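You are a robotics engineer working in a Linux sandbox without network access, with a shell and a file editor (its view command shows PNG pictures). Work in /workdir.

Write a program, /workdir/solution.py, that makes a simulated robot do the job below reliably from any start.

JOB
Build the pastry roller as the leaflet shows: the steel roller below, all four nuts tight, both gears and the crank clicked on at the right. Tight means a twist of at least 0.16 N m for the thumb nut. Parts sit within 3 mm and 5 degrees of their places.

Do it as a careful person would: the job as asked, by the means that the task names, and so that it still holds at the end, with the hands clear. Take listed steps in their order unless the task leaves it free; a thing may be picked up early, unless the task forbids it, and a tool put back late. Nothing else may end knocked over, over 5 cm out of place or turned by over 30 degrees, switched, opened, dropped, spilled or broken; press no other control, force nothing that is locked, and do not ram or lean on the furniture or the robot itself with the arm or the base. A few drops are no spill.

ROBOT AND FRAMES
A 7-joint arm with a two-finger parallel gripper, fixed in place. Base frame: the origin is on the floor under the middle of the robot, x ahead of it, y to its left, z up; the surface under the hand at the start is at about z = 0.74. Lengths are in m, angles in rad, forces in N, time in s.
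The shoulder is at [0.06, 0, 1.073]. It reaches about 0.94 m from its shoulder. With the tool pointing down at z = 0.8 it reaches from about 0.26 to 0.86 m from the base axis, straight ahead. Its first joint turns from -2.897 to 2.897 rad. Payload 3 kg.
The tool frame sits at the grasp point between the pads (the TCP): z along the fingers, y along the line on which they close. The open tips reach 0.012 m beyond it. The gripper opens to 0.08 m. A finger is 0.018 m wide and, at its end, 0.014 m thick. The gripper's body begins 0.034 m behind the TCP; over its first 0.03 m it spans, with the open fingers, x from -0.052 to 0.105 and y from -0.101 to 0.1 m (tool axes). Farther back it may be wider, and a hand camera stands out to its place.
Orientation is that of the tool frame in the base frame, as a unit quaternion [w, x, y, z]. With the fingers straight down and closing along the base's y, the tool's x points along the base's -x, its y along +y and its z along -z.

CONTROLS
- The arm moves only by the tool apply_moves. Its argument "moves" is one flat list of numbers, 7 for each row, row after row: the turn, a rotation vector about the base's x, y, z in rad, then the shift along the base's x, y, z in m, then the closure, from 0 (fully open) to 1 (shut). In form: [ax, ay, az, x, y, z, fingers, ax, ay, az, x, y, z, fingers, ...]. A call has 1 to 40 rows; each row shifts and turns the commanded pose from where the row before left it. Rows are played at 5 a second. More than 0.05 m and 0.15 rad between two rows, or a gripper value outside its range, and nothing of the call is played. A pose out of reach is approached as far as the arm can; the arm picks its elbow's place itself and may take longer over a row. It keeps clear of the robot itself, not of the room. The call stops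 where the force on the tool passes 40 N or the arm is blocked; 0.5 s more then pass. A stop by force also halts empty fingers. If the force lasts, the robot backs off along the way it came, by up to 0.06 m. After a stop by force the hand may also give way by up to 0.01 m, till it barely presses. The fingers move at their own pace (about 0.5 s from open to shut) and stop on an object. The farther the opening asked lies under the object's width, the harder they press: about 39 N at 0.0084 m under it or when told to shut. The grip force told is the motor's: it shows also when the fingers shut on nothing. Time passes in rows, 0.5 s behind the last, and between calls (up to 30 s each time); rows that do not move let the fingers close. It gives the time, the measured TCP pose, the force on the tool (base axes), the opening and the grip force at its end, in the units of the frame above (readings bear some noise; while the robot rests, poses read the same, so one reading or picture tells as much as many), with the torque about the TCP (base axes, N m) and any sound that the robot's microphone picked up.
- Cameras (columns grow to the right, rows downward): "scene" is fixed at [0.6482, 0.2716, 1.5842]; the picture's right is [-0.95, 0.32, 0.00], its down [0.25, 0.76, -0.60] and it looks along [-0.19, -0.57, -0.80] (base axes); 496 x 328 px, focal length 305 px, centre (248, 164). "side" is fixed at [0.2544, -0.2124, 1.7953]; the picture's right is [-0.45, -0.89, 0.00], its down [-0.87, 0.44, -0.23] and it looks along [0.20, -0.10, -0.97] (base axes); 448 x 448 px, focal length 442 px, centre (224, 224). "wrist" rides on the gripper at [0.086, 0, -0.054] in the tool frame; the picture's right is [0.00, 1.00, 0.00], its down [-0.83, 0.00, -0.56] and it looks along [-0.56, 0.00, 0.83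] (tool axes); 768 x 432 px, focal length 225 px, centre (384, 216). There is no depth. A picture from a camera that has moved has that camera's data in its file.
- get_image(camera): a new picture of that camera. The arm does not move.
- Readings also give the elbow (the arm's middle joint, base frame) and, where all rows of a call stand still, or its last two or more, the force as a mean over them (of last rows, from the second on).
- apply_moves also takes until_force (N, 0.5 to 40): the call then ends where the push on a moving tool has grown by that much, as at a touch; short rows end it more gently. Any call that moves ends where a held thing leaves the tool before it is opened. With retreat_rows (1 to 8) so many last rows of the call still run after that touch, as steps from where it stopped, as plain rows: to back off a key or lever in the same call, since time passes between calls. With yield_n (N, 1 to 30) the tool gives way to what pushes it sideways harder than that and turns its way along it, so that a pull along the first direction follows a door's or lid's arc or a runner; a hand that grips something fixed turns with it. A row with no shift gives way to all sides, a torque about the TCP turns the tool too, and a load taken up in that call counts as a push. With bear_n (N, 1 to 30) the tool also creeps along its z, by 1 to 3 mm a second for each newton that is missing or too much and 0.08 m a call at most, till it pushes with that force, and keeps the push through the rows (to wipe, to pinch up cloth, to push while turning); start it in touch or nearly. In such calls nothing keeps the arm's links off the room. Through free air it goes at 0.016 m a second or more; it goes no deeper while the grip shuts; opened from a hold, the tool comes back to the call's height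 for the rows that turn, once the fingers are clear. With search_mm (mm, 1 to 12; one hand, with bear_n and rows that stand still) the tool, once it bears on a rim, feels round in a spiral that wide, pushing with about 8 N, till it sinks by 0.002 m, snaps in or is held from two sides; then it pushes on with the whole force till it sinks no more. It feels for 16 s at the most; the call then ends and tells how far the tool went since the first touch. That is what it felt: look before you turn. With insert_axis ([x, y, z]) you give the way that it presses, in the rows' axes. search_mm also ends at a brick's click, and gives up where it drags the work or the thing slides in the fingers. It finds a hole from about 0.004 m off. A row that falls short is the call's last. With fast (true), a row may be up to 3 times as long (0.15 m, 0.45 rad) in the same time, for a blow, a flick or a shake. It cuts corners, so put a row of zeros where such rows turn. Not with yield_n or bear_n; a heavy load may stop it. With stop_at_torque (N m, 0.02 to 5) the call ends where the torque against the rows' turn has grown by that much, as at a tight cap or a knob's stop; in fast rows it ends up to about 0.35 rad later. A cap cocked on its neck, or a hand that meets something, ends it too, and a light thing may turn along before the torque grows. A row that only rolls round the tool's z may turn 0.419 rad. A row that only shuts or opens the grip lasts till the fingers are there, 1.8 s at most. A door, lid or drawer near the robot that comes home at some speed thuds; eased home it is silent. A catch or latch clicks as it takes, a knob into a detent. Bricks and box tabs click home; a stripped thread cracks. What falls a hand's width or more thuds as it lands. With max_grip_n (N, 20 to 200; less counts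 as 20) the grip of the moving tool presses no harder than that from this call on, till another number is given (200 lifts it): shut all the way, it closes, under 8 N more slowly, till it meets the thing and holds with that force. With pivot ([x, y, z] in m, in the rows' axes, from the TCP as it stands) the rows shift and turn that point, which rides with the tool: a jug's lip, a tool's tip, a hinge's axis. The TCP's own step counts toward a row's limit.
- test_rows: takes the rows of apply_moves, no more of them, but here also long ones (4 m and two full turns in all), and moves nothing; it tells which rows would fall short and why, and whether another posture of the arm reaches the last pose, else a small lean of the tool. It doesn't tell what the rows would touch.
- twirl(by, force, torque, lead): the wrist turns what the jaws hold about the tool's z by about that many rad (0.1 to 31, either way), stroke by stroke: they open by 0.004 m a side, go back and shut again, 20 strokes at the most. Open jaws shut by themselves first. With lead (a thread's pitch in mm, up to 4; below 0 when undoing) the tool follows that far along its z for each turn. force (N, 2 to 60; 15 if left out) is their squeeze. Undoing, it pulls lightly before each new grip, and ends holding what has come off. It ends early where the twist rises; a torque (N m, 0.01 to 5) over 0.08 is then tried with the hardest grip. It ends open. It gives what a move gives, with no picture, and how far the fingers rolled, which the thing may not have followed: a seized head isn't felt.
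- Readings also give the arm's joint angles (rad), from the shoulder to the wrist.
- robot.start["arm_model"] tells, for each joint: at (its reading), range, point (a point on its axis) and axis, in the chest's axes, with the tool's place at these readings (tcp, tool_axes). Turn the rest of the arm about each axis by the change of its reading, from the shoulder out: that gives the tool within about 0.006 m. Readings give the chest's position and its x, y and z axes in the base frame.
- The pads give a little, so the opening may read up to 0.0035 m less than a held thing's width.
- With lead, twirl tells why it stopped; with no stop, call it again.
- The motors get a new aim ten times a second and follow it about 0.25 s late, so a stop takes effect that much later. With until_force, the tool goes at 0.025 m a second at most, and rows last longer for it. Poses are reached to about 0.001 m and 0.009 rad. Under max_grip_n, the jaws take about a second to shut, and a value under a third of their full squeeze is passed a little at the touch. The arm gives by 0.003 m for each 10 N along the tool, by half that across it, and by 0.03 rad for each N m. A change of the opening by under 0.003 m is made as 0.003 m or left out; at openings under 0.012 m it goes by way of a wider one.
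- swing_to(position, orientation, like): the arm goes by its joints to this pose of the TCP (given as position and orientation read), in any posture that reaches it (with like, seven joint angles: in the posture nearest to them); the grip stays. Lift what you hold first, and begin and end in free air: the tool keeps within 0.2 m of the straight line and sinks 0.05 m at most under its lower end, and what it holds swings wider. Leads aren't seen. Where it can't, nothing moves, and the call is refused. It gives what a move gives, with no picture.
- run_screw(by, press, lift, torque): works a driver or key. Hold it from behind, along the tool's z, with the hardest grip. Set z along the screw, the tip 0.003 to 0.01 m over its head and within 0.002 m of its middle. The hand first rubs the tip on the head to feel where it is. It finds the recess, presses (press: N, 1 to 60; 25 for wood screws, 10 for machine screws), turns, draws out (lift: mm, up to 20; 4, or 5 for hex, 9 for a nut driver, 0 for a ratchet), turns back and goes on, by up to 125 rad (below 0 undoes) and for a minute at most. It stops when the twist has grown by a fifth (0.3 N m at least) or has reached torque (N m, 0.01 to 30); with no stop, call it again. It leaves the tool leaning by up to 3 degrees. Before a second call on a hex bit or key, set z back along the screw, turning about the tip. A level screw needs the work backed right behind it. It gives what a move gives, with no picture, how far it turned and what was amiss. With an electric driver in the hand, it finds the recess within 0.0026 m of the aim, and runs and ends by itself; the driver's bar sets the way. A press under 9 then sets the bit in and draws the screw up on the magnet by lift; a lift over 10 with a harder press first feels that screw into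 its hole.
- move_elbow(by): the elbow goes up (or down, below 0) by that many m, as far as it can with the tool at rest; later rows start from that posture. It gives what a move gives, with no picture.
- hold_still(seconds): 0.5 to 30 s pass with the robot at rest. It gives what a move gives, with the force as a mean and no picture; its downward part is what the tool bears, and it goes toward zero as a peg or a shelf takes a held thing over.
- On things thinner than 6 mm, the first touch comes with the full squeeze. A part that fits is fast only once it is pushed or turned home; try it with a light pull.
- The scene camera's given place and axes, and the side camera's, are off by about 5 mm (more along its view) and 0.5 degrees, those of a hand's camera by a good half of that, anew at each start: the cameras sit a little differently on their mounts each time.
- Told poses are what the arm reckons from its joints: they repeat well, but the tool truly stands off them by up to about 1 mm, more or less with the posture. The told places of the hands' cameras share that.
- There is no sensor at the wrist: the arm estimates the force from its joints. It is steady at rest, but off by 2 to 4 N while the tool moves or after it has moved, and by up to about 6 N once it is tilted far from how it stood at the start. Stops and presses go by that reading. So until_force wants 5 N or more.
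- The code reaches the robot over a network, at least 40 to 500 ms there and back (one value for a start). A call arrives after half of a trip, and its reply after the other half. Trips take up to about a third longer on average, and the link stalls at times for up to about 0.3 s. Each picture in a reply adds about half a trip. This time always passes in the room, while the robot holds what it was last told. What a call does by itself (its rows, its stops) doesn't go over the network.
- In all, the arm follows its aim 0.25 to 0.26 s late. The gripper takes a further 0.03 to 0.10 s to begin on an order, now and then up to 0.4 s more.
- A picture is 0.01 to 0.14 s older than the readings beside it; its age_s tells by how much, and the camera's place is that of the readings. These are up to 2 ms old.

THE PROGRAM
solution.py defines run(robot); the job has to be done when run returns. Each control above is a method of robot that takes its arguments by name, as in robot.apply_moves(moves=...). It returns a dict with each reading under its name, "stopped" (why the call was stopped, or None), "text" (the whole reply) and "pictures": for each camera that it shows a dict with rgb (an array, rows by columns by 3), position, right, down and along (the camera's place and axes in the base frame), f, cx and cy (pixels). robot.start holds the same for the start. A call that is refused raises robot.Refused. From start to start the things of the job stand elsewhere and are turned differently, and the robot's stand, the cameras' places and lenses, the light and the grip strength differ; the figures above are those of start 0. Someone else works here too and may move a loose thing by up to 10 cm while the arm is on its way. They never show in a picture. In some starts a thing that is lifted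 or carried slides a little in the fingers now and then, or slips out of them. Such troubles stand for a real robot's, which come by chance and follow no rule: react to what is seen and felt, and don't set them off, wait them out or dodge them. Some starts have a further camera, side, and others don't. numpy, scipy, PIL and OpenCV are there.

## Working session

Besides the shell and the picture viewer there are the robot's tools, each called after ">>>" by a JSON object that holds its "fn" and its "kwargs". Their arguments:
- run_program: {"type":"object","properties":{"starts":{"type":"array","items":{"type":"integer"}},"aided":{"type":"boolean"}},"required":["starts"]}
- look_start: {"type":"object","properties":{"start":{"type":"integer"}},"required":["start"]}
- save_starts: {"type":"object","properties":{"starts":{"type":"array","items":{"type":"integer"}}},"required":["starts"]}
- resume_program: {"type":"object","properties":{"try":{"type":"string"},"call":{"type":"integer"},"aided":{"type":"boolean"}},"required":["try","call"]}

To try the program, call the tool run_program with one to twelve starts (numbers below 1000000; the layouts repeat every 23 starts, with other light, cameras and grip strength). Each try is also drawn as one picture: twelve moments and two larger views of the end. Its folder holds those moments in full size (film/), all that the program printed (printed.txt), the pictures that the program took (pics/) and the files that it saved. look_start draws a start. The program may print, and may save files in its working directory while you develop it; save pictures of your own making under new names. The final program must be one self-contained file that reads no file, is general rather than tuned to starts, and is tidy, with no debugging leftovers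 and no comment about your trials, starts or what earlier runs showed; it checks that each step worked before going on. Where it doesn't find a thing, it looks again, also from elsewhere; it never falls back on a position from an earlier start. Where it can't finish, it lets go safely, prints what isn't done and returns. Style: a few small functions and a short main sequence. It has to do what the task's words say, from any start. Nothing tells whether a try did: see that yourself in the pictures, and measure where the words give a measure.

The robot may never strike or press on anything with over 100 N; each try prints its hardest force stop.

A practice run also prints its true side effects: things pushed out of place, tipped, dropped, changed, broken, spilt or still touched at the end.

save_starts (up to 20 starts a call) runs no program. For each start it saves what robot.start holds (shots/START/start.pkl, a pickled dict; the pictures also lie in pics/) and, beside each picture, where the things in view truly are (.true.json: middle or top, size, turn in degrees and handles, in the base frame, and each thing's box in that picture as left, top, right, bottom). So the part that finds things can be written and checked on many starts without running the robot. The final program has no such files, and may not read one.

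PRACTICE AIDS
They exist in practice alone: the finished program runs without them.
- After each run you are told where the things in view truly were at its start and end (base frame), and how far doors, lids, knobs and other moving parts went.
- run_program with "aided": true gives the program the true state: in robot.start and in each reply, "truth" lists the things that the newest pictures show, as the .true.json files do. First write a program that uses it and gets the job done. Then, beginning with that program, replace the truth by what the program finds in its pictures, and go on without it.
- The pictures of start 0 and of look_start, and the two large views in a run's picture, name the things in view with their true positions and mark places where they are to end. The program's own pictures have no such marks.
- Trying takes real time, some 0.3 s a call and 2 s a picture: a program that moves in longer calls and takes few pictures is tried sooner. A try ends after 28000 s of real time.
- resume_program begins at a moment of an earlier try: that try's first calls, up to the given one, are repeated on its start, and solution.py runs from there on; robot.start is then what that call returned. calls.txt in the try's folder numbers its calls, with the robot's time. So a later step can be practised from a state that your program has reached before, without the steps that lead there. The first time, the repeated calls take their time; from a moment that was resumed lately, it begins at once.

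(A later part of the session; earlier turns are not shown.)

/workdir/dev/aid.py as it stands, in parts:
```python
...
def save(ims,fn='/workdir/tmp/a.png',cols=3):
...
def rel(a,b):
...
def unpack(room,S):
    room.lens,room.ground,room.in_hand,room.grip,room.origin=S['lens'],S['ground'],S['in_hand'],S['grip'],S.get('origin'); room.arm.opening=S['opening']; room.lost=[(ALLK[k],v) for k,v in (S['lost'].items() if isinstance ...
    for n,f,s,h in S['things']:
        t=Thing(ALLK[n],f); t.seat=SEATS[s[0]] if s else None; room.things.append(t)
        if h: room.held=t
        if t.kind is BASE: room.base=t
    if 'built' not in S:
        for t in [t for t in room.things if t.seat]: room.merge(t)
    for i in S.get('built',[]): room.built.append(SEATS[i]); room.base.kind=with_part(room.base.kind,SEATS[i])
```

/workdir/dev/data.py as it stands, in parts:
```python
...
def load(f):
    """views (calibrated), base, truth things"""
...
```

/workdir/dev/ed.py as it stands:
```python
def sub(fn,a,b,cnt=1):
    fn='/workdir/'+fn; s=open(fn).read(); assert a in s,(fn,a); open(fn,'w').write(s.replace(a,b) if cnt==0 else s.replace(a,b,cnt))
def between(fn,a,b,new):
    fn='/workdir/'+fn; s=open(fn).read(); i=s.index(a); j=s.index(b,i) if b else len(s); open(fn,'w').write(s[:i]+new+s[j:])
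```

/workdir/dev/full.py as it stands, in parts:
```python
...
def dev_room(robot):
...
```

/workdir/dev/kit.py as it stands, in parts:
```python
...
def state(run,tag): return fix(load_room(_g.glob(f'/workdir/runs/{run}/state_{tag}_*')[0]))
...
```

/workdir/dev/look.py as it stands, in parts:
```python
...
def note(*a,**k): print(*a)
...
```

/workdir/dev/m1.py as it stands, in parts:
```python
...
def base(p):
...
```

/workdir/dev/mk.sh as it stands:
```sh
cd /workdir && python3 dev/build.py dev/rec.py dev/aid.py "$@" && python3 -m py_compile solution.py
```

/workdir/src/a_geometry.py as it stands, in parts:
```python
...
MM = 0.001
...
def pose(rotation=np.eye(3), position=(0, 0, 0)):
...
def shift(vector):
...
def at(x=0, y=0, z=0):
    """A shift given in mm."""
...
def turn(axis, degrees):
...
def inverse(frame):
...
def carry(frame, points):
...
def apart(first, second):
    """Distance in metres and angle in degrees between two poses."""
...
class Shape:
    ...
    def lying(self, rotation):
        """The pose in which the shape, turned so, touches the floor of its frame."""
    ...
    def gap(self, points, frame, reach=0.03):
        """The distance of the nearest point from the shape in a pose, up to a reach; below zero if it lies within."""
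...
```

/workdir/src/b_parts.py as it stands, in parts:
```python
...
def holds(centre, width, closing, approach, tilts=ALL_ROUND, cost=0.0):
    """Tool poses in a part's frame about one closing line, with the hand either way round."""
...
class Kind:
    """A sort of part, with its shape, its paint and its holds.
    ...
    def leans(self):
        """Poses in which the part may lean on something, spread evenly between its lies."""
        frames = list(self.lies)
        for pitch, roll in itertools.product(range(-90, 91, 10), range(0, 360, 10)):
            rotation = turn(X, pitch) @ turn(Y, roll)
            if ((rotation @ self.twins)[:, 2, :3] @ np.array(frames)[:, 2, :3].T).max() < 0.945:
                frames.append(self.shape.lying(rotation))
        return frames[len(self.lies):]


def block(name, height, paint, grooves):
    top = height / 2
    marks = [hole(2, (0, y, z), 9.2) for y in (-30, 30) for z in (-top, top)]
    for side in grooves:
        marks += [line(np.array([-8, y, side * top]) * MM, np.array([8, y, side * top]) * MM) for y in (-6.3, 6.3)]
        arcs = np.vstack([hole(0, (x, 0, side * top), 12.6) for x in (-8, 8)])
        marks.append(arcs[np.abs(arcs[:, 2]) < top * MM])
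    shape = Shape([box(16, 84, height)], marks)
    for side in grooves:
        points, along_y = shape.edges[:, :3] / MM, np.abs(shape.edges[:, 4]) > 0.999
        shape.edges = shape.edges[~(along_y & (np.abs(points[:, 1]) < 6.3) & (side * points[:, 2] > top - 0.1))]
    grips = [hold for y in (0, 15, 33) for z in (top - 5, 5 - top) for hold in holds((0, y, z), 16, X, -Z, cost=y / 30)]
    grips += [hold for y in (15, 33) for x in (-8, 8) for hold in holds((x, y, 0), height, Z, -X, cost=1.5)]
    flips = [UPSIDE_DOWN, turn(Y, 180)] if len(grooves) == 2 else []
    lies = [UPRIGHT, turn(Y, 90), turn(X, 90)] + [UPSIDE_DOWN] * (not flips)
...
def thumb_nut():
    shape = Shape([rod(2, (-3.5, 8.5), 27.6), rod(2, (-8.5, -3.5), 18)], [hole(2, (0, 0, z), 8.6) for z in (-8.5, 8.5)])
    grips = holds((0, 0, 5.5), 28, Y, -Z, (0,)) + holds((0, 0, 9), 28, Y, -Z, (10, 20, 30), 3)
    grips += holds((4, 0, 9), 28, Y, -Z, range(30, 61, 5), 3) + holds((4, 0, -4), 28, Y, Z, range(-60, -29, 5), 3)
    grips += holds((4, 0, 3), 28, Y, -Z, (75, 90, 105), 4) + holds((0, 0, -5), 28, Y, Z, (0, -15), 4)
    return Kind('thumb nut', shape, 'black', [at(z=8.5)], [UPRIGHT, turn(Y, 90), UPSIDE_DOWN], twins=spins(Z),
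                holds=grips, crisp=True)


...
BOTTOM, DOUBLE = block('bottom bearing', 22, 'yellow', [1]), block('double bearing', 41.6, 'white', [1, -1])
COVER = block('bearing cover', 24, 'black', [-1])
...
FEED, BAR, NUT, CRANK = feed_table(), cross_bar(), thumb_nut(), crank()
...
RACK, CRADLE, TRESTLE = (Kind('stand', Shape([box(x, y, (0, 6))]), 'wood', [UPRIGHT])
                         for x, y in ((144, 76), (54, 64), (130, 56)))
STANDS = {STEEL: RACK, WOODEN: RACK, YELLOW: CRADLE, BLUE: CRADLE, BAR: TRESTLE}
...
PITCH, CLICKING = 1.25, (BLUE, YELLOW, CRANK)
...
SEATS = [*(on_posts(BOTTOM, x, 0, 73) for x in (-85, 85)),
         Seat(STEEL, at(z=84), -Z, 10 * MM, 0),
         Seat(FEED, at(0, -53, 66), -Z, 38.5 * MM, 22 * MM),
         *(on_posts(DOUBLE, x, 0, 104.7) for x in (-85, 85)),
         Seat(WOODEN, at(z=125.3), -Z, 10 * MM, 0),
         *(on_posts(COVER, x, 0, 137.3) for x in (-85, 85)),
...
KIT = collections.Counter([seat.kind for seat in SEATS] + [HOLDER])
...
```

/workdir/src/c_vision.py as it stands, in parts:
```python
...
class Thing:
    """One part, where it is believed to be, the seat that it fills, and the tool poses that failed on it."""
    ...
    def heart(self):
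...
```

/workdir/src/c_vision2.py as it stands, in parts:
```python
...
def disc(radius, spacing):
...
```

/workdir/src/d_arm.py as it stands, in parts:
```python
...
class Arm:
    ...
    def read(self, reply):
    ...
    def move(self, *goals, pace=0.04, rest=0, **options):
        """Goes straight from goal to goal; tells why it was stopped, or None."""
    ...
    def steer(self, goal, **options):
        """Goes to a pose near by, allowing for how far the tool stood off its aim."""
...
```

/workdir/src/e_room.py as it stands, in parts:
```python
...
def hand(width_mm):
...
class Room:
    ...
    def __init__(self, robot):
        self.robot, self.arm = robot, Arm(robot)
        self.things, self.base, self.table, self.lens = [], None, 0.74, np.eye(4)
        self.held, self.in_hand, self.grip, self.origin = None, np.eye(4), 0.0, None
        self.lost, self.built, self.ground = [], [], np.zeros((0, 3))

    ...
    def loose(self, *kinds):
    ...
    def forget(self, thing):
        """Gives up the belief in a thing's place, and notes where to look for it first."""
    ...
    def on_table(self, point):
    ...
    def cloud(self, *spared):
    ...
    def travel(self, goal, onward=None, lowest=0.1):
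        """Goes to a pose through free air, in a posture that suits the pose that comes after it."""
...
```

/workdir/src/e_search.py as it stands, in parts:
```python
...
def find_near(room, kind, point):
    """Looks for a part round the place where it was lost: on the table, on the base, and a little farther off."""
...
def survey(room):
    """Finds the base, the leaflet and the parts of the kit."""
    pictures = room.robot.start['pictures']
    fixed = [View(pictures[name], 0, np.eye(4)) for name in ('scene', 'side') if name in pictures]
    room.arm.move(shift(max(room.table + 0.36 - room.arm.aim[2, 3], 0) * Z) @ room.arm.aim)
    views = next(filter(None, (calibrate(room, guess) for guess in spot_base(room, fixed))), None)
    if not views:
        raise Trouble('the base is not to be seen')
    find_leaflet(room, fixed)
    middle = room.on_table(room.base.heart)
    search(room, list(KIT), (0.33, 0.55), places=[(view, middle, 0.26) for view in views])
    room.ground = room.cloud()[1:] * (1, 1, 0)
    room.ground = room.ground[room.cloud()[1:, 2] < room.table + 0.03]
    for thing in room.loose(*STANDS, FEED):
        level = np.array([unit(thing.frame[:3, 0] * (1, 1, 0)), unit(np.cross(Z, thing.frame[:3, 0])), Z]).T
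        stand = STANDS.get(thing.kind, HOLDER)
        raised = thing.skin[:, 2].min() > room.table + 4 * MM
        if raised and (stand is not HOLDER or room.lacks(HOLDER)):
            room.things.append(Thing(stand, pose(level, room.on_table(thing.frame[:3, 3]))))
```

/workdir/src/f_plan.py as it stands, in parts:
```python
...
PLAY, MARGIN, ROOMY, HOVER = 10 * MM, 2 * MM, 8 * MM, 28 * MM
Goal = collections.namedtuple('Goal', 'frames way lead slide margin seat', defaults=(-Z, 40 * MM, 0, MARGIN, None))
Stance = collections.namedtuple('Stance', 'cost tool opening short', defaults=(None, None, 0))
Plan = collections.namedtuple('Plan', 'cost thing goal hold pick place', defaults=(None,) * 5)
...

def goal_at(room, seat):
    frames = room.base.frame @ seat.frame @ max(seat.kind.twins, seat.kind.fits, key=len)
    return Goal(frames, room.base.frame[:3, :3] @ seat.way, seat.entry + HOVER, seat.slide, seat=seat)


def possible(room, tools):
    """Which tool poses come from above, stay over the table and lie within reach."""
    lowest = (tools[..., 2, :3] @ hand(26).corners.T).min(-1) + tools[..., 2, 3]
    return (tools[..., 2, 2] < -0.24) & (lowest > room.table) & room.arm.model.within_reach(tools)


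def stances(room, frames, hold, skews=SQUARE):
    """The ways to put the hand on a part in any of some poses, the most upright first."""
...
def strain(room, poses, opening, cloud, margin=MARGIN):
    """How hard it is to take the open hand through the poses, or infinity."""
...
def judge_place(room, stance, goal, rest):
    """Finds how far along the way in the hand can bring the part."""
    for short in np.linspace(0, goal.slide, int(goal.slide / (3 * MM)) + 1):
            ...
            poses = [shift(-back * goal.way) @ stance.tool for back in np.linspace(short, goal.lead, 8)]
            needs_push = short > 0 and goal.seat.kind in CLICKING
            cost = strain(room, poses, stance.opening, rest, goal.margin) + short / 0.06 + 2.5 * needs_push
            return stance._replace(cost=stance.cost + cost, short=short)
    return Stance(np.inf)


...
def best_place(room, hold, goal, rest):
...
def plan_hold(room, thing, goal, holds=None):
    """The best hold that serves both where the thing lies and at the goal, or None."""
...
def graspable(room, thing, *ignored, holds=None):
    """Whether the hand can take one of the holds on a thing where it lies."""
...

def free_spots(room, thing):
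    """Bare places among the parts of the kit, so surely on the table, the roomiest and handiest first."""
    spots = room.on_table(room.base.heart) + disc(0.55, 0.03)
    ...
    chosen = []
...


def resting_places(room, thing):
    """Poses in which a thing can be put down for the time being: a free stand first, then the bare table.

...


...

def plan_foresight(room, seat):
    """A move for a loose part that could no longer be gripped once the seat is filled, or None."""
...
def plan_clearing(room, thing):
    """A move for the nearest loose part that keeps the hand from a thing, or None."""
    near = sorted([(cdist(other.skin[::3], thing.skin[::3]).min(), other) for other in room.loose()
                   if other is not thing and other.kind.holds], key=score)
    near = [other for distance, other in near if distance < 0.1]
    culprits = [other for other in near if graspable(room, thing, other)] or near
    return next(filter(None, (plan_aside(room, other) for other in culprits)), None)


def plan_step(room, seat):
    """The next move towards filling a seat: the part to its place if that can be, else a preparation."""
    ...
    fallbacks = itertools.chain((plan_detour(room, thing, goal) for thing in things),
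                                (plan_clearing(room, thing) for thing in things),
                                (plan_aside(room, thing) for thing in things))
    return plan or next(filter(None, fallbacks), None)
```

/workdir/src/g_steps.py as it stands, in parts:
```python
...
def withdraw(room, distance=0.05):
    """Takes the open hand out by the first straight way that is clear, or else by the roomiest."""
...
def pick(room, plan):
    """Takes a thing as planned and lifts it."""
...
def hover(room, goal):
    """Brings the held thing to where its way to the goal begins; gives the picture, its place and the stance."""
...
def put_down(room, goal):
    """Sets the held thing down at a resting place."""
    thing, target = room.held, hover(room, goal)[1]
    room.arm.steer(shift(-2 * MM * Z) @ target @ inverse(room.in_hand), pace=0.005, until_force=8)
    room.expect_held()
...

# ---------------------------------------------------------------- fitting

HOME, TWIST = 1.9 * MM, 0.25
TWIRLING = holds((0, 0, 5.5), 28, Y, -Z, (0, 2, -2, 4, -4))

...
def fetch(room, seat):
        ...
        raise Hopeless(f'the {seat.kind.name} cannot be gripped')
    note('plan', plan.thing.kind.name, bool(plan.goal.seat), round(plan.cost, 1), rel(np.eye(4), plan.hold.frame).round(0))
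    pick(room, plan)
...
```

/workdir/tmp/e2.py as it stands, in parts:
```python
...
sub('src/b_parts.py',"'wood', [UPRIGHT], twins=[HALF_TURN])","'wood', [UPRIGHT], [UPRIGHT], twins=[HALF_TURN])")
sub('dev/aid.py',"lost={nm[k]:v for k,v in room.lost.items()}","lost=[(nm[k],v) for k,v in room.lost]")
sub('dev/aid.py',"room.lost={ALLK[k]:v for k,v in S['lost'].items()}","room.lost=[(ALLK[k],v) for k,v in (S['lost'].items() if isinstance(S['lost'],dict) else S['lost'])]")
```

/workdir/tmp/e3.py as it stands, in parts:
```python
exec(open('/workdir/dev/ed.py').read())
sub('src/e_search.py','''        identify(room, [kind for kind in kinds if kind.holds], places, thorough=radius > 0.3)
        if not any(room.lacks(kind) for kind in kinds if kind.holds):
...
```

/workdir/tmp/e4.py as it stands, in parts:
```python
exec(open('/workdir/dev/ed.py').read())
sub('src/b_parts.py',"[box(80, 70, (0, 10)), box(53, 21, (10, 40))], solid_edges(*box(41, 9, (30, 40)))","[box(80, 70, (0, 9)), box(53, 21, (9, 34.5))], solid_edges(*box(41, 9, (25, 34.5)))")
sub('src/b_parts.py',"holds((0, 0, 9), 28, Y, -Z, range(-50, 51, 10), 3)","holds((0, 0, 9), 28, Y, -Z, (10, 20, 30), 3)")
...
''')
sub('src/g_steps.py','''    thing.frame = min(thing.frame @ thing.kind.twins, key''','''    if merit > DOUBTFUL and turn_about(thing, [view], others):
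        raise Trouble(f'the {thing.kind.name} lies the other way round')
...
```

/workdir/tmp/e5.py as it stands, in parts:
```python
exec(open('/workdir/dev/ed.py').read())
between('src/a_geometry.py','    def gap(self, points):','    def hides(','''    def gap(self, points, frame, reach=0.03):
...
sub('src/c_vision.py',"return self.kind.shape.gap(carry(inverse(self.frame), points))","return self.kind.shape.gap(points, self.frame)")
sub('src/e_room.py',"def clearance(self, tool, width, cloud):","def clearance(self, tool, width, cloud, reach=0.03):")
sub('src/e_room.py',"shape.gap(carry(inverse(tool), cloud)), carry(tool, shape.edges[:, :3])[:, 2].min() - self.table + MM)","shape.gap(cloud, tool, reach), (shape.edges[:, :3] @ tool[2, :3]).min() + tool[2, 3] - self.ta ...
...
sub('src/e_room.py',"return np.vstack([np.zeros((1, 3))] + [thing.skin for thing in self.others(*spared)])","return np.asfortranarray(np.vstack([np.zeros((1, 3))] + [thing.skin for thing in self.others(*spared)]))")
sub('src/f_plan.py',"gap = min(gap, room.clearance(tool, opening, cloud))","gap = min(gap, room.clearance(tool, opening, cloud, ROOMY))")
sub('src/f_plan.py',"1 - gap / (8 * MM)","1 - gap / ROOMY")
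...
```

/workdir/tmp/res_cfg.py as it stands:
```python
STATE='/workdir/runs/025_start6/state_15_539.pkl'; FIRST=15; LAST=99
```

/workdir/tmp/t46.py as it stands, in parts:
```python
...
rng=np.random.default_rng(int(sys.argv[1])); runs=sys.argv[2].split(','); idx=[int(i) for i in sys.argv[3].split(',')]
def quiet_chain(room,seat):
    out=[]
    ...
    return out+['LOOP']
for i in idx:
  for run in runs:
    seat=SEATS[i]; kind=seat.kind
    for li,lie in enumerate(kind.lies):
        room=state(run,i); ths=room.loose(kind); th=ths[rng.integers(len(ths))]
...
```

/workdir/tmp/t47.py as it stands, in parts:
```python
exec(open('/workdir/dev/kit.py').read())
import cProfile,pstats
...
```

```bash
cd /workdir; sed -i 's/for li,lie in enumerate(kind.lies):/for li,lie in enumerate(kind.lies+[kind.leans[rng.integers(len(kind.leans))] for _ in range(int(sys.argv[4]))]):/' tmp/t46.py; (OMP_NUM_THREADS=1 timeout 560 python3 tmp/t46.py 1 030_start1,030_start11 1,2,3,5,6,8 1 > tmp/o1.txt 2>&1 &) ; OMP_NUM_THREADS=1 timeout 560 python3 tmp/t46.py 1 030_start1,030_start11 10,14,15,16,17 1 > tmp/o2.txt 2>&1; sleep 5; cat tmp/o1.txt tmp/o2.txt
```

```text
030_start1 1 bottom bearing 0 gap 5 r 0.79 doub1 bear3 NONE 19s
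030_start1 1 bottom bearing 1 gap 23 r 0.77 bott4 bott5 7s
030_start1 1 bottom bearing 2 gap 10 r 0.79 bott1 bott5 9s
030_start1 1 bottom bearing 3 gap 3 r 0.73 bott5 bott3 bott5 61s
030_start1 1 bottom bearing 4 gap 3 r 0.74 bott8 2s
030_start11 1 bottom bearing 0 gap 22 r 0.55 bott2 0s
030_start11 1 bottom bearing 1 gap 13 r 0.50 bott7 bott4 8s
030_start11 1 bottom bearing 2 gap 7 r 0.51 bott6 1s
030_start11 1 bottom bearing 3 gap 12 r 0.57 bott6 bott6 bott5 55s
030_start11 1 bottom bearing 4 gap 12 r 0.50 bott4 bott5 11s
030_start1 2 steel roller 0 gap 2 r 0.37 stee2 0s
030_start1 2 steel roller 1 gap 6 r 0.54 stee2 0s
030_start11 2 steel roller 0 gap 9 r 0.40 stee3 0s
030_start11 2 steel roller 1 gap 3 r 0.50 NONE 4s
030_start1 3 feed table 0 gap 17 r 0.71 wood2 feed4 1s
030_start1 3 feed table 1 gap 7 r 0.75 wood2 feed2 feed5 feed5 9s
030_start1 3 feed table 2 gap 3 r 0.76 wood2 feed7 feed5 feed5 18s
030_start11 3 feed table 0 gap 20 r 0.70 wood2 feed2 feed4 4s
030_start11 3 feed table 1 gap 13 r 0.58 wood2 feed2 feed5 feed3 feed4 11s
030_start11 3 feed table 2 gap 22 r 0.71 wood2 feed4 0s
030_start1 5 double bearing 0 gap 8 r 0.72 doub4 1s
030_start1 10 cross bar 0 gap 30 r 0.66 cros1 0s
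030_start1 10 cross bar 1 gap 17 r 0.60 cros4 0s
030_start11 10 cross bar 0 gap 30 r 0.53 cros2 0s
030_start11 10 cross bar 1 gap 17 r 0.45 cros6 1s
030_start1 14 thumb nut 0 gap 30 r 0.44 thum1 0s
030_start1 14 thumb nut 1 gap 30 r 0.49 thum6 1s
030_start1 14 thumb nut 2 gap 13 r 0.53 thum5 thum5 thum5 thum5 thum5 LOOP 235s
030_start1 14 thumb nut 3 gap 30 r 0.45 thum6 thum6 4s
030_start11 14 thumb nut 0 gap 7 r 0.59 thum6 1s
030_start11 14 thumb nut 1 gap 6 r 0.53 thum7 1s
030_start11 14 thumb nut 2 gap 21 r 0.63 NONE 5s
030_start11 14 thumb nut 3 gap 30 r 0.72 NONE 4s
030_start1 15 yellow gear 0 gap 30 r 0.49 yell4 1s
030_start1 15 yellow gear 1 gap 30 r 0.47 yell3 1s
030_start1 15 yellow gear 2 gap 30 r 0.46 yell4 yell4 3s
030_start1 15 yellow gear 3 gap 2 r 0.44 yell3 yell4 5s
030_start11 15 yellow gear 0 gap 30 r 0.50 yell3 1s
030_start11 15 yellow gear 1 gap 17 r 0.60 yell3 1s
030_start11 15 yellow gear 2 gap 30 r 0.55 yell4 yell4 4s
030_start11 15 yellow gear 3 gap 30 r 0.54 yell2 1s
030_start1 16 blue gear 0 gap 14 r 0.58 blue4 0s
030_start1 16 blue gear 1 gap 30 r 0.50 blue3 1s
030_start1 16 blue gear 2 gap 30 r 0.53 blue4 blue3 1s
030_start1 16 blue gear 3 gap 30 r 0.55 blue1 0s
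030_start11 16 blue gear 0 gap 27 r 0.55 blue1 0s
030_start11 16 blue gear 1 gap 4 r 0.57 blue3 1s
030_start11 16 blue gear 2 gap 2 r 0.57 blue4 blue1 1s
030_start11 16 blue gear 3 gap 2 r 0.53 blue3 0s
030_start1 17 crank 0 gap 25 r 0.71 NONE 4s
030_start1 17 crank 1 gap 15 r 0.66 cran4 cran1 6s
030_start1 17 crank 2 gap 30 r 0.73 cran3 0s
030_start11 17 crank 0 gap 30 r 0.54 cran2 0s
030_start11 17 crank 1 gap 24 r 0.60 cran4 cran1 5s
030_start11 17 crank 2 gap 30 r 0.59 NONE 3s
```

```bash
cd /workdir; cat > dev/top.py <<'E'
def top(room,th,size=480,half=0.25,hands=()):
    im=np.full((size,size,3),235,np.uint8); c=th.heart[:2]; k=size/(2*half)
    P=[(t.skin,t is th) for t in room.things]+[(carry(h,hand(20).skin),2) for h in hands]
    pts=np.vstack([np.c_[p,np.full(len(p),f)] for p,f in P]); pts=pts[np.argsort(pts[:,2]+10*(pts[:,3]==1))]
    for x,y,z,f in pts:
        u,v=int(size/2-(y-c[1])*k),int(size/2-(x-c[0])*k); g=int(np.clip((z-0.74)/0.25,0,1)*255)
        cv2.circle(im,(u,v),2,(255,0,0) if f==1 else (255,160,0) if f==2 else (0,g,255-g),-1)
    s=room.arm.model.shoulder[:2]-c; s=s/np.linalg.norm(s)*60; cv2.arrowedLine(im,(70,70),(int(70-s[1]),int(70-s[0])),(0,0,0),2)
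    return im
E
cat dev/top.py >> dev/kit.py; cat > tmp/t48.py <<'E'
exec(open('/workdir/dev/kit.py').read())
def load_fail(f):
    run,i,fr,o=pickle.load(open(f,'rb')); room=state(run,i); kind=SEATS[i].kind
    th=min(room.loose(kind),key=lambda t:np.linalg.norm(t.heart-o)); th.frame=fr
    for t in room.loose(kind):
        if t is not th: t.kind=Kind('other',kind.shape,kind.paint,kind.rests)
    return room,th,SEATS[i]
if len(sys.argv)>1 and sys.argv[1]=='show':
  ims=[]
  for f in sorted(_g.glob('/workdir/tmp/fail_*.pkl')):
    room,th,seat=load_fail(f); im=top(room,th,400); cv2.putText(im,f[18:-4],(5,390),0,0.6,(0,0,0),1); ims.append(im); print(f,graspable(room,th))
  save(ims,cols=4)
E
sleep 100; cat tmp/o1.txt | tail -n +22; OMP_NUM_THREADS=1 python3 tmp/t48.py show
```

```text
030_start1 5 double bearing 1 gap 21 r 0.74 doub2 doub4 doub7 114s
030_start1 5 double bearing 2 gap 5 r 0.71 doub1 doub7 17s
030_start1 5 double bearing 3 gap 30 r 0.74 doub2 doub7 17s
030_start11 5 double bearing 0 gap 30 r 0.57 doub1 0s
030_start11 5 double bearing 1 gap 30 r 0.61 doub4 doub4 10s
030_start11 5 double bearing 2 gap 30 r 0.64 doub3 1s
/workdir/tmp/fail_030_start11_14_2_1.pkl False
/workdir/tmp/fail_030_start11_14_3_1.pkl False
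/workdir/tmp/fail_030_start11_17_2_1.pkl False
/workdir/tmp/fail_030_start11_2_1_1.pkl False
/workdir/tmp/fail_030_start1_14_2_1.pkl True
/workdir/tmp/fail_030_start1_17_0_1.pkl False
/workdir/tmp/fail_030_start1_1_0_1.pkl False
```

View /workdir/tmp/a.png

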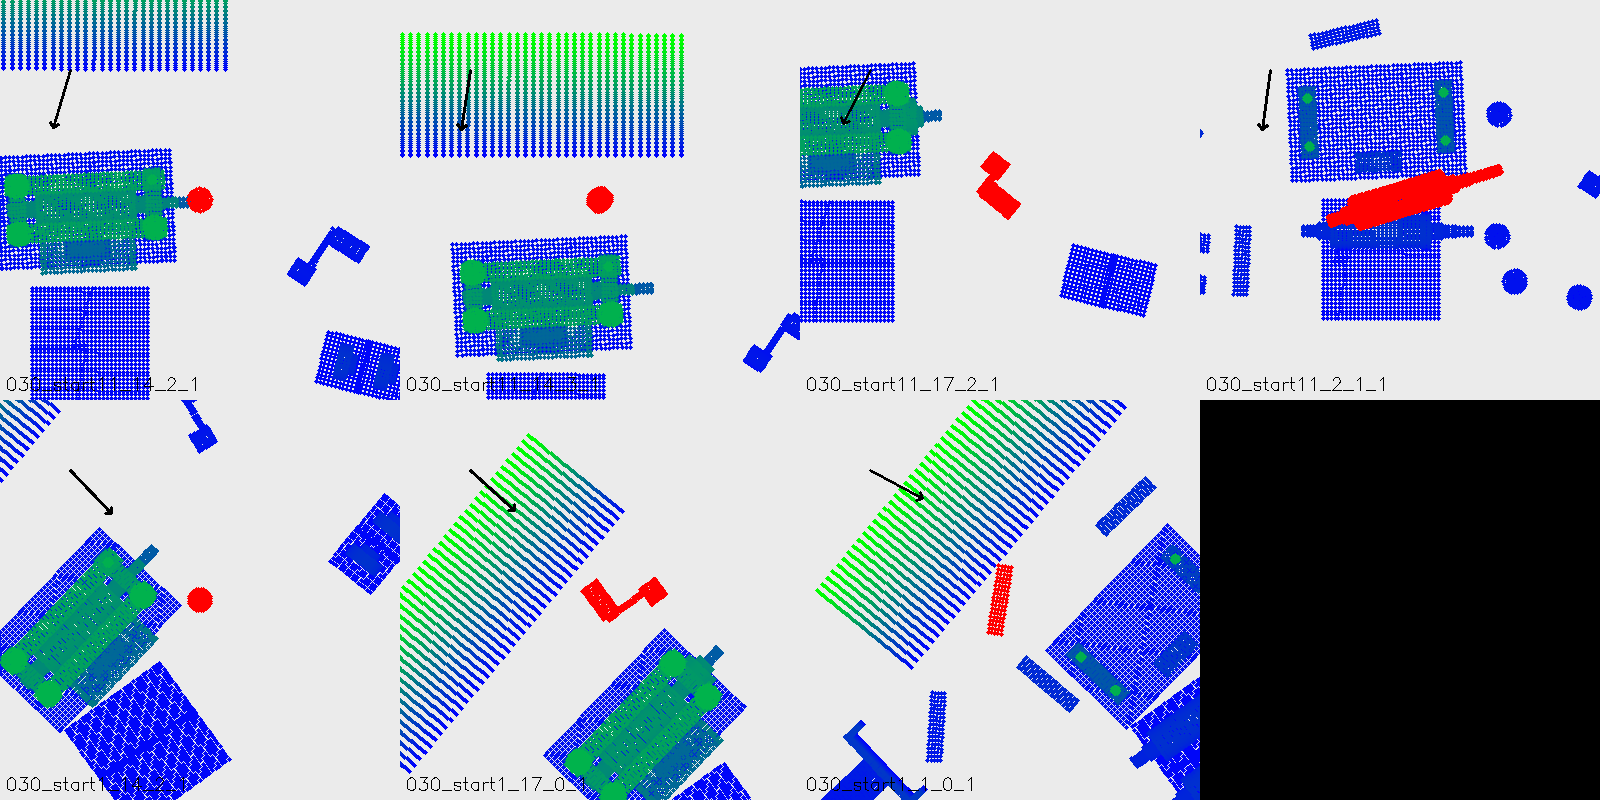

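```bash
cd /workdir; cat > tmp/e6.py <<'E'
exec(open('/workdir/dev/ed.py').read())
sub('src/b_parts.py',"holds((4, 0, -4), 28, Y, Z, range(-60, -29, 5), 3)\n    grips += holds((4, 0, 3), 28, Y, -Z, (75, 90, 105), 4) + holds((0, 0, -5), 28, Y, Z, (0, -15), 4)","holds((4, 0, -8), 28, Y, Z, range(-55, -29, 5), 3)")
sub('src/b_parts.py','''        return frames[len(self.lies):]
''','''        return frames[len(self.lies):]

    @functools.cached_property
    def spares(self):
        """Holds across any solid that fits between the fingers, for when the part lies awkwardly."""
        found = []
        for low, high, axis in self.shape.solids[:2 if len(self.twins) < 9 else 1]:
            size, middle = (high - low) / MM, (high + low) / 2 / MM
            ends = [side * max(size.max() / 2 - 12, 0) * np.eye(3)[size.argmax()] for side in (0, -1, 1)]
            rolls = (0, 45) if axis >= 0 and len(self.twins) < 9 else (0,)
            for closing, end, roll in itertools.product(np.flatnonzero(size < 56), ends[:1 + 2 * (size.max() > 42)], rolls):
                place = at(*(middle + end)) @ turn(np.eye(3)[axis], roll)
                found += [hold._replace(frame=place @ hold.frame @ at(z=-back)) for back in (3, 9)
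                          for hold in holds((0, 0, 0), size[closing], np.eye(3)[closing], np.eye(3)[closing - 1],
                                            cost=6 + back / 6 + np.abs(end).max() / 30)]
        return found
''')
between('src/f_plan.py','def resting_places(','def plan_foresight(','''def resting_places(room, thing, lies=None):
    """Poses in which a thing can be put down for the time being: a free stand first, then the bare table."""
    kind, rest = thing.kind, room.cloud(thing)
    stands = [stand.frame @ kind.rests[0] for stand in room.things if stand.kind is STANDS.get(kind) is RACK]
    bare = [shift(spot) @ turn(Z, heading) @ lie
            for spot in free_spots(room, thing) for lie in lies or kind.lies for heading in range(0, 360, 30)]
    return ([frame for frame in stands if Thing(kind, frame).gap(rest) > MM and apart(frame, thing.frame)[0] > 0.03]
            + [frame for frame in bare if Thing(kind, frame).gap(rest) > 10 * MM])


def plan_detour(room, thing, goal):
    """The first move of the shortest way to the goal over resting places, or None."""
    kind, rest = thing.kind, room.cloud(thing)
    stops = [Thing(kind, frame) for frame in resting_places(room, thing)]
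    for _ in range(3 * graspable(room, thing, holds=kind.holds + kind.spares)):
        wanted = [hold for hold in kind.holds
                  if any(judge_place(room, stance, goal, rest).cost < np.inf for stance in stances(room, goal.frames, hold))]
        onward = [stop for stop in stops if wanted and graspable(room, stop, thing, holds=wanted)]
        if not onward:
            return None
        goal, stops = Goal(np.vstack([stop.frame @ kind.twins for stop in onward])), [s for s in stops if s not in onward]
        plan = plan_hold(room, thing, goal) or plan_hold(room, thing, goal, kind.spares)
        if plan:
            return plan
    return None


def plan_toppling(room, thing):
    """A move that takes a leaning thing to the bare table as it is, to tip over there, or None."""
    kind = thing.kind
    leaning = ((thing.frame @ kind.twins)[:, 2, :3] @ np.array(kind.lies)[:, 2, :3].T).max() < 0.99
    frames = leaning and resting_places(room, thing, [kind.shape.lying(pose(thing.frame[:3, :3]))])
    return frames and plan_hold(room, thing, Goal(np.vstack([frame @ kind.twins for frame in frames])), kind.holds + kind.spares)


def plan_aside(room, thing):
    """A move that takes a thing out of the way, lying as it does if that can be, or None."""
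    frames = sorted(resting_places(room, thing), key=lambda frame: round(abs(frame[2, 3] - thing.frame[2, 3]), 2))
    return next(filter(None, (plan_hold(room, thing, Goal(frame @ thing.kind.twins)) for frame in frames[:24])), None)


def plan_drag(room, thing):
    """A pull with the fingertips on top of a thing, to a place near by where it can be gripped, or None."""
    rest, skin = room.cloud(thing), thing.skin
    tops, least = skin[skin[:, 2] > skin[:, 2].max() - 3 * MM], min(thing.gap(rest), 0) - MM
    tall = rest[rest[:, 2] > room.table + 0.05]
    pulls = [length * turn(Z, heading)[:3, 0] for length in (0.05, 0.09, 0.14) for heading in range(0, 360, 20)]
    for pull in sorted(pulls, key=lambda pull: 0.6 * np.linalg.norm(pull) - cdist([thing.heart + pull], tall).min()):
        steps = [shift(step) for step in np.linspace(0 * pull, pull, int(np.linalg.norm(pull) / 0.012) + 2)]
        if all(Thing(thing.kind, step @ thing.frame).gap(rest) > least for step in steps) and inside(room, thing.heart + pull) > 0:
            points = [share * tops[np.argmax(tops @ pull)] + (1 - share) * tops.mean(0) for share in (0.4, 0.8)]
            tools = (shift(point) @ press for point in points for press in PRESSES)
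            tool = next((tool for tool in tools if strain(room, [step @ tool for step in steps + [at(z=15)]], 0, rest) < np.inf), None)
            if tool is not None and graspable(room, Thing(thing.kind, steps[-1] @ thing.frame), thing):
                return Plan(0, thing, pick=Stance(0, tool), place=Stance(0, steps[-1] @ tool))
    return None


''')
sub('src/f_plan.py','''                                (plan_clearing(room, thing) for thing in things),
                                (plan_aside(room, thing) for thing in things))''','''                                (way(room, thing) for way in (plan_toppling, plan_clearing, plan_drag) for thing in things))''')
sub('src/f_plan.py','''    culprits = [other for other in near if graspable(room, thing, other)] or near
''','''    culprits = [other for other in near if graspable(room, thing, other)] or near * graspable(room, thing, *near)
''')
between('src/f_plan.py','def free_spots(','    roomy = ','''def inside(room, point):
    """How far a point lies within the outline of the kit as it came, so surely on the table."""
    return cv2.pointPolygonTest(room.ground, tuple(point[:2]), True)


def free_spots(room, thing):
    """Bare places among the parts of the kit, the roomiest and handiest first."""
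    spots = np.array([spot for spot in room.on_table(room.base.heart) + disc(0.55, 0.03) if inside(room, spot) > 0.04])
''')
sub('src/f_plan.py','''

def goal_at(''','''
# Tool poses in which the shut fingers touch the origin from above with their lowest edge.
PRESSES = [turn(Z, heading) @ turn(Y, 180 + lean) @ at(x=9 * np.sign(lean), z=-11.6)
           for lean in (0, 15, -15, 30, -30, 45) for heading in range(0, 360, 20)]


def goal_at(''')
sub('src/e_search.py','''    room.ground = room.cloud()[1:] * (1, 1, 0)
    room.ground = room.ground[room.cloud()[1:, 2] < room.table + 0.03]
''','''    room.ground = cv2.convexHull(np.float32([point[:2] for point in room.cloud()[1:] if point[2] < room.table + 0.03]))
''')
sub('src/e_room.py',"self.lost, self.built, self.ground = [], [], np.zeros((0, 3))","self.lost, self.built, self.ground = [], [], None")
sub('dev/aid.py',"    for n,f,s,h in S['things']:","    if room.ground is not None and room.ground.ndim==2: room.ground=cv2.convexHull(np.float32(room.ground[:,:2]))\n    for n,f,s,h in S['things']:")
sub('src/g_steps.py','''

# ---------------------------------------------------------------- fitting
''','''

def drag(room, plan):
    """Pulls a thing along with the fingertips on its top; it has to be looked for again after that."""
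    arm = room.arm
    arm.opening = 0
    room.travel(at(z=15) @ plan.pick.tool, plan.place.tool)
    arm.steer(at(z=-6) @ plan.pick.tool, pace=0.002, until_force=6)
    note('touched', (arm.tool - plan.pick.tool)[:3, 3] / MM, arm.reply['force'])
    arm.move(shift(plan.place.tool[:3, 3] - plan.pick.tool[:3, 3]) @ arm.aim, pace=0.006, bear_n=6, insert_axis=[0, 0, -1])
    note('dragged', (arm.tool - plan.place.tool)[:3, 3] / MM, arm.reply['force'], arm.reply['stopped'])
    plan.thing.frame = arm.tool @ inverse(plan.pick.tool) @ plan.thing.frame
    withdraw(room)
    room.forget(plan.thing)


# ---------------------------------------------------------------- fitting
''')
sub('src/g_steps.py','''    note('plan', plan.thing''','''    if not plan.hold:
        return drag(room, plan)
    note('plan', plan.thing''')
E
python3 tmp/e6.py; cat > tmp/t49.py <<'E'
exec(open('/workdir/tmp/t48.py').read())
print({k.name:(len(k.holds),len(k.spares)) for k in KIT if k.holds})
for f in sorted(_g.glob('/workdir/tmp/fail_*.pkl')):
    room,th,seat=load_fail(f); t0=time.time(); print(f[18:],' '.join(quiet_chain(room,seat)),f'{time.time()-t0:.0f}s',flush=True)
E
cat >> dev/kit.py <<'E'
def quiet_chain(room,seat):
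    out=[]
    for k in range(6):
        plan=plan_step(room,seat)
        if not plan: return out+['NONE']
        th=plan.thing
        if not plan.hold: th.frame=plan.place.tool@inverse(plan.pick.tool)@th.frame; out.append('drag%.0f'%(1000*apart(plan.pick.tool,plan.place.tool)[0])); continue
        th.frame=plan.place.tool@inverse(plan.hold.frame); out.append(f'{th.kind.name[:4]}{plan.cost:.0f}')
        if plan.goal.seat: return out
        c=((th.frame@th.kind.twins)[:,2,:3]@np.array(th.kind.lies)[:,2,:3].T).max(0)
        if c.max()<0.99: th.frame=shift(room.on_table(th.heart))@th.kind.lies[c.argmax()]; out.append('tips')
    return out+['LOOP']
E
python3 - <<'E'
s=open('/workdir/tmp/t46.py').read(); i=s.index('def quiet_chain'); j=s.index('for i in idx'); open('/workdir/tmp/t46.py','w').write(s[:i]+s[j:])
E
OMP_NUM_THREADS=1 timeout 500 python3 tmp/t49.py
```

```text
{'bottom bearing': (480, 576), 'steel roller': (30, 576), 'feed table': (238, 1152), 'double bearing': (480, 576), 'wooden roller': (30, 576), 'bearing cover': (480, 576), 'cross bar': (84, 576), 'thumb nut': (34, 288), 'yellow gear': (60, 864), 'blue gear': (60, 864), 'crank': (280, 2304)}
030_start11_14_2_1.pkl drag140 cran2 drag90 drag90 blue1 yell1 LOOP 13s
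030_start11_14_3_1.pkl drag140 thum4 thum5 16s
030_start11_17_2_1.pkl cran7 tips cran1 17s
030_start11_2_1_1.pkl stee11 stee1 4s
030_start11_6_0_1.pkl drag140 wood2 2s
030_start11_8_1_1.pkl NONE 4s
030_start1_14_2_1.pkl drag140 yell2 drag50 blue1 drag50 drag50 LOOP 13s
030_start1_17_0_1.pkl cran10 cran1 25s
030_start1_1_0_1.pkl bott11 bott1 30s
030_start1_6_0_1.pkl drag50 wood2 1s
```

```bash
cd /workdir; cat > tmp/t50.py <<'E'
exec(open('/workdir/tmp/t48.py').read())
room,th,seat=load_fail('/workdir/tmp/fail_030_start1_14_2_1.pkl'); th.frame=shift(free_spots(room,th)[0])@NUT.lies[2]
print(th.frame, NUT.lies[1])
rest=room.cloud(th); stops=[f for f in resting_places(room,th,[NUT.lies[1]])]; goal=Goal(np.vstack([f@NUT.twins for f in stops]))
for h in NUT.holds[20:]: print(rel(np.eye(4),h.frame).round(0),graspable(room,th,holds=[h]),best_place(room,h,goal,rest).cost)
goal=goal_at(room,seat)
for h in NUT.holds[:22]: print(rel(np.eye(4),h.frame).round(0),graspable(room,Thing(NUT,stops[0]),th,holds=[h]),best_place(room,h,goal,rest).cost)
E
OMP_NUM_THREADS=1 timeout 500 python3 tmp/t50.py
```

```text
[[ 1.    0.    0.    0.23]
 [ 0.   -1.   -0.    0.72]
 [ 0.    0.   -1.    0.75]
 [ 0.    0.    0.    1.  ]] [[ 0.    0.    1.    0.  ]
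 [ 0.    1.    0.    0.  ]
 [-1.    0.    0.    0.01]
 [ 0.    0.    0.    1.  ]]
[  -0. -120.   -0.    4.    0.    9.] False 0.9200741872313616
[156.   0. -90.   4.   0.   9.] False 0.9243473853655695
[  0. -55.   0.   4.   0.  -8.] False 1.040377478240733
[  83.   -0. -160.    4.    0.   -8.] False inf
[  0. -50.   0.   4.   0.  -8.] False 1.1496357198156402
[  76.   -0. -163.    4.    0.   -8.] True inf
[  0. -45.   0.   4.   0.  -8.] False 1.2523562738461091
[  69.   -0. -166.    4.    0.   -8.] True inf
[  0. -40.   0.   4.   0.  -8.] False 1.3478324897102776
[  62.   -0. -169.    4.    0.   -8.] True inf
[  0. -35.   0.   4.   0.  -8.] False inf
[  54.   -0. -172.    4.    0.   -8.] True inf
[  0. -30.   0.   4.   0.  -8.] True inf
[  47.   -0. -174.    4.    0.   -8.] True inf
[  0. 180.   0.   0.   0.   6.] False 0.03243157286739149
[180.   0.   0.   0.   0.   6.] False 0.0324315728673915
[  -0. -170.   -0.    0.    0.    9.] False 0.23462686110138423
[179.   0. -16.   0.   0.   9.] False 0.2491093123704122
[  -0. -160.   -0.    0.    0.    9.] False 0.4523281045701555
[177.   0. -31.   0.   0.   9.] False 0.48530003837436514
[  -0. -150.   -0.    0.    0.    9.] False 0.6715585182972155
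[174.   0. -47.   0.   0.   9.] False 0.7113734934097927
[  -0. -150.   -0.    4.    0.    9.] False 0.6799713693929293
[174.   0. -47.   4.   0.   9.] False 0.7114949549584327
[  -0. -145.   -0.    4.    0.    9.] False 0.7856041740284141
[172.   0. -54.   4.   0.   9.] False 0.8245471425995494
[  -0. -140.   -0.    4.    0.    9.] False 0.8920058467088615
[169.   0. -62.   4.   0.   9.] False 0.9371774189209636
[  -0. -135.   -0.    4.    0.    9.] False 1.0025863823886034
[166.   0. -69.   4.   0.   9.] False 1.0496507773025554
[  -0. -130.   -0.    4.    0.    9.] False 1.171643982749759
[163.   0. -76.   4.   0.   9.] False 1.1622004796667225
[  -0. -125.   -0.    4.    0.    9.] False 1.258551600545199
[160.   0. -83.   4.   0.   9.] True 1.2743849275977255
[  -0. -120.   -0.    4.    0.    9.] True 1.379041095642059
[156.   0. -90.   4.   0.   9.] True 1.3864348624016178
```

```bash
cd /workdir; cat > tmp/e7.py <<'E'
exec(open('/workdir/dev/ed.py').read())
sub('src/f_plan.py',"defaults=(-Z, 40 * MM, 0, MARGIN, None))","defaults=(-Z, 40 * MM, 9.1 * MM, MARGIN, None))")
sub('src/f_plan.py','''            needs_push = short > 0 and goal.seat.kind in CLICKING
            cost = strain(room, poses, stance.opening, rest, goal.margin) + short / 0.06 + 2.5 * needs_push
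''','''            loss = short / 0.06 + 2.5 * (short > 0 and goal.seat.kind in CLICKING) if goal.seat else short / 0.003
            cost = strain(room, poses, stance.opening, rest, goal.margin) + loss
''')
sub('src/f_plan.py',"range(3 * graspable","range(4 * graspable")
sub('src/f_plan.py',"0.6 * np.linalg.norm(pull) - cdist","1.2 * np.linalg.norm(pull) - cdist")
sub('src/f_plan.py',"if other is not thing and other.kind.holds], key=score)","if other is not thing and other.kind.holds and not graspable(room, thing)], key=score)")
sub('src/f_plan.py','''    near = sorted([(cdist(other.skin[::3], thing.skin[::3]).min(), other) for other in room.loose()
                   if other is not thing and other.kind.holds and not graspable(room, thing)], key=score)
    near = [other for distance, other in near if distance < 0.1]
    culprits = [other for other in near if graspable(room, thing, other)] or near * graspable(room, thing, *near)
''','''    near = sorted([(cdist(other.skin[::3], thing.skin[::3]).min(), other) for other in room.loose()
                   if other is not thing and other.kind.holds], key=score)
    near = [other for distance, other in near if distance < 0.1]
    if graspable(room, thing) or not graspable(room, thing, *near):
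        return None
    culprits = [other for other in near if graspable(room, thing, other)] or near
''')
sub('src/g_steps.py','''    thing, target = room.held, hover(room, goal)[1]
    room.arm.steer(shift(-2 * MM * Z) @ target''','''    thing, (_, target, short) = room.held, hover(room, goal)
    room.arm.steer(shift((short or -2 * MM) * Z) @ target''')
E
python3 tmp/e7.py;OMP_NUM_THREADS=1 timeout 500 python3 tmp/t49.py; tail -n +28 tmp/o1.txt
```

```text
{'bottom bearing': (480, 576), 'steel roller': (30, 576), 'feed table': (238, 1152), 'double bearing': (480, 576), 'wooden roller': (30, 576), 'bearing cover': (480, 576), 'cross bar': (84, 576), 'thumb nut': (34, 288), 'yellow gear': (60, 864), 'blue gear': (60, 864), 'crank': (280, 2304)}
030_start11_14_2_1.pkl drag50 drag50 drag50 drag50 drag50 drag50 LOOP 15s
030_start11_14_3_1.pkl drag90 thum4 thum5 19s
030_start11_17_2_1.pkl cran7 tips cran1 20s
030_start11_2_1_1.pkl stee11 stee1 6s
030_start11_6_0_1.pkl drag90 wood1 2s
030_start11_8_1_1.pkl NONE 4s
030_start1_14_2_1.pkl drag50 drag50 drag50 drag50 drag50 drag50 LOOP 12s
030_start1_17_0_1.pkl cran10 cran1 32s
030_start1_1_0_1.pkl bott11 bott1 35s
030_start1_6_0_1.pkl drag50 wood2 1s
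030_start11 5 double bearing 3 gap 15 r 0.59 doub5 doub10 69s
030_start1 6 wooden roller 0 gap 2 r 0.61 thum1 thum1 thum1 thum1 thum1 LOOP 4s
030_start1 6 wooden roller 1 gap 5 r 0.63 wood3 0s
030_start11 6 wooden roller 0 gap -18 r 0.52 bear1 thum5 cros2 cros2 cros2 LOOP 5s
030_start11 6 wooden roller 1 gap 11 r 0.35 wood3 1s
030_start1 8 bearing cover 0 gap 30 r 0.68 bear1 0s
030_start1 8 bearing cover 1 gap 30 r 0.77 bear7 bear5 4s
030_start1 8 bearing cover 2 gap 2 r 0.68 bear5 bear5 22s
030_start1 8 bearing cover 3 gap 30 r 0.76 bear4 bear6 3s
030_start1 8 bearing cover 4 gap 25 r 0.69 bear3 bear3 4s
030_start11 8 bearing cover 0 gap 7 r 0.70 bear4 1s
030_start11 8 bearing cover 1 gap 16 r 0.69 NONE 8s
030_start11 8 bearing cover 2 gap 29 r 0.70 bear2 bear3 19s
```

```bash
cd /workdir; cat > tmp/t50.py <<'E'
exec(open('/workdir/tmp/t48.py').read())
room,th,seat=load_fail('/workdir/tmp/fail_030_start1_14_2_1.pkl'); th.frame=shift(free_spots(room,th)[0])@NUT.lies[2]
rest=room.cloud(th); stops=[f for f in resting_places(room,th,[NUT.lies[1]])]; goal=Goal(np.vstack([f@NUT.twins for f in stops]))
for h in NUT.holds[22:]: print(rel(np.eye(4),h.frame).round(0),graspable(room,th,holds=[h]),len(stances(room,goal.frames,h)),best_place(room,h,goal,rest).cost)
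room,th,seat=load_fail('/workdir/tmp/fail_030_start11_8_1_1.pkl'); save([top(room,th,400)],cols=1)
E
OMP_NUM_THREADS=1 timeout 500 python3 tmp/t50.py
```

```text
[  0. -55.   0.   4.   0.  -8.] False 32 1.040377478240733
[  83.   -0. -160.    4.    0.   -8.] False 0 inf
[  0. -50.   0.   4.   0.  -8.] False 31 1.1496357198156402
[  76.   -0. -163.    4.    0.   -8.] True 0 inf
[  0. -45.   0.   4.   0.  -8.] False 30 1.2523562738461091
[  69.   -0. -166.    4.    0.   -8.] True 0 inf
[  0. -40.   0.   4.   0.  -8.] False 30 1.3478324897102776
[  62.   -0. -169.    4.    0.   -8.] True 0 inf
[  0. -35.   0.   4.   0.  -8.] False 30 2.454427188493021
[  54.   -0. -172.    4.    0.   -8.] True 0 inf
[  0. -30.   0.   4.   0.  -8.] True 0 inf
[  47.   -0. -174.    4.    0.   -8.] True 0 inf
```

View /workdir/tmp/a.png

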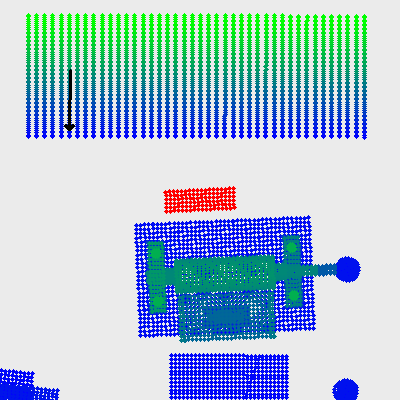

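```bash
cd /workdir; cat > tmp/e8.py <<'E'
exec(open('/workdir/dev/ed.py').read())
sub('src/f_plan.py',"(lowest > room.table) &","(lowest > room.table - ROOMY) &")
sub('src/f_plan.py',"for length in (0.05, 0.09, 0.14)","for length in (0.05, 0.09, 0.14, 0.2, 0.26)")
E
python3 tmp/e8.py; OMP_NUM_THREADS=1 timeout 500 python3 tmp/t49.py; cat > dev/r_drag.py <<'E'
def run(robot):
    S=_pk.load(open(STATE,'rb')); robot.start={**S['start'],**robot.start}; room=dev_room(robot); unpack(room,S)
    for kind,lean in ((NUT,0),(COVER,30),(NUT,-30),(CRANK,15),(DOUBLE,0),(BOTTOM,45)):
        try:
            th=room.loose(kind)[0]; rest=room.cloud(th); skin=th.skin; tops=skin[skin[:,2]>skin[:,2].max()-3*MM]; plan=None
            pulls=sorted([0.07*turn(Z,h)[:3,0] for h in range(0,360,20)],key=lambda p:-min(Thing(kind,shift(f*p)@th.frame).gap(rest) for f in (.3,.6,1)))
            for pull in [p for p in pulls if inside(room,th.heart+p)>0.02]:
                pt=0.4*tops[np.argmax(tops@pull)]+0.6*tops.mean(0)
                for h in range(0,360,20):
                    tool=shift(pt)@turn(Z,h)@turn(Y,180+lean)@at(x=9*np.sign(lean),z=-11.6)
                    if not plan and strain(room,[shift(f*pull)@tool for f in (0,.3,.6,1)]+[at(z=15)@tool],0,rest)<np.inf: plan=Plan(0,th,pick=Stance(0,tool),place=Stance(0,shift(pull)@tool))
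                if plan: break
            h0=th.heart; note('DRAG',kind.name,lean,pull*1000); drag(room,plan); n=len(room.things); k,p=room.lost.pop(); find_near(room,k,p)
            note('moved',[(t.heart-h0)*1000 for t in room.things[-1:]])
        except Trouble as e: note('TROUBLE',str(e))
E
f=$(ls /workdir/runs/030_start11/state_0_*); echo "STATE='$f'" > tmp/res_cfg.py; sh dev/mk.sh dev/full.py tmp/res_cfg.py dev/r_drag.py; echo $f
```

```text
{'bottom bearing': (480, 576), 'steel roller': (30, 576), 'feed table': (238, 1152), 'double bearing': (480, 576), 'wooden roller': (30, 576), 'bearing cover': (480, 576), 'cross bar': (84, 576), 'thumb nut': (34, 288), 'yellow gear': (60, 864), 'blue gear': (60, 864), 'crank': (280, 2304)}
030_start11_14_2_1.pkl thum5 thum9 thum6 24s
030_start11_14_3_1.pkl drag90 thum4 thum5 19s
030_start11_17_2_1.pkl cran7 tips cran1 31s
030_start11_2_1_1.pkl stee11 stee1 6s
030_start11_6_0_1.pkl drag90 wood1 3s
030_start11_8_1_1.pkl NONE 7s
030_start1_14_2_1.pkl thum9 thum6 2s
030_start1_17_0_1.pkl cran10 cran1 35s
030_start1_1_0_1.pkl bott11 bott1 46s
030_start1_6_0_1.pkl drag50 wood2 2s
/workdir/runs/030_start11/state_0_92.pkl
```

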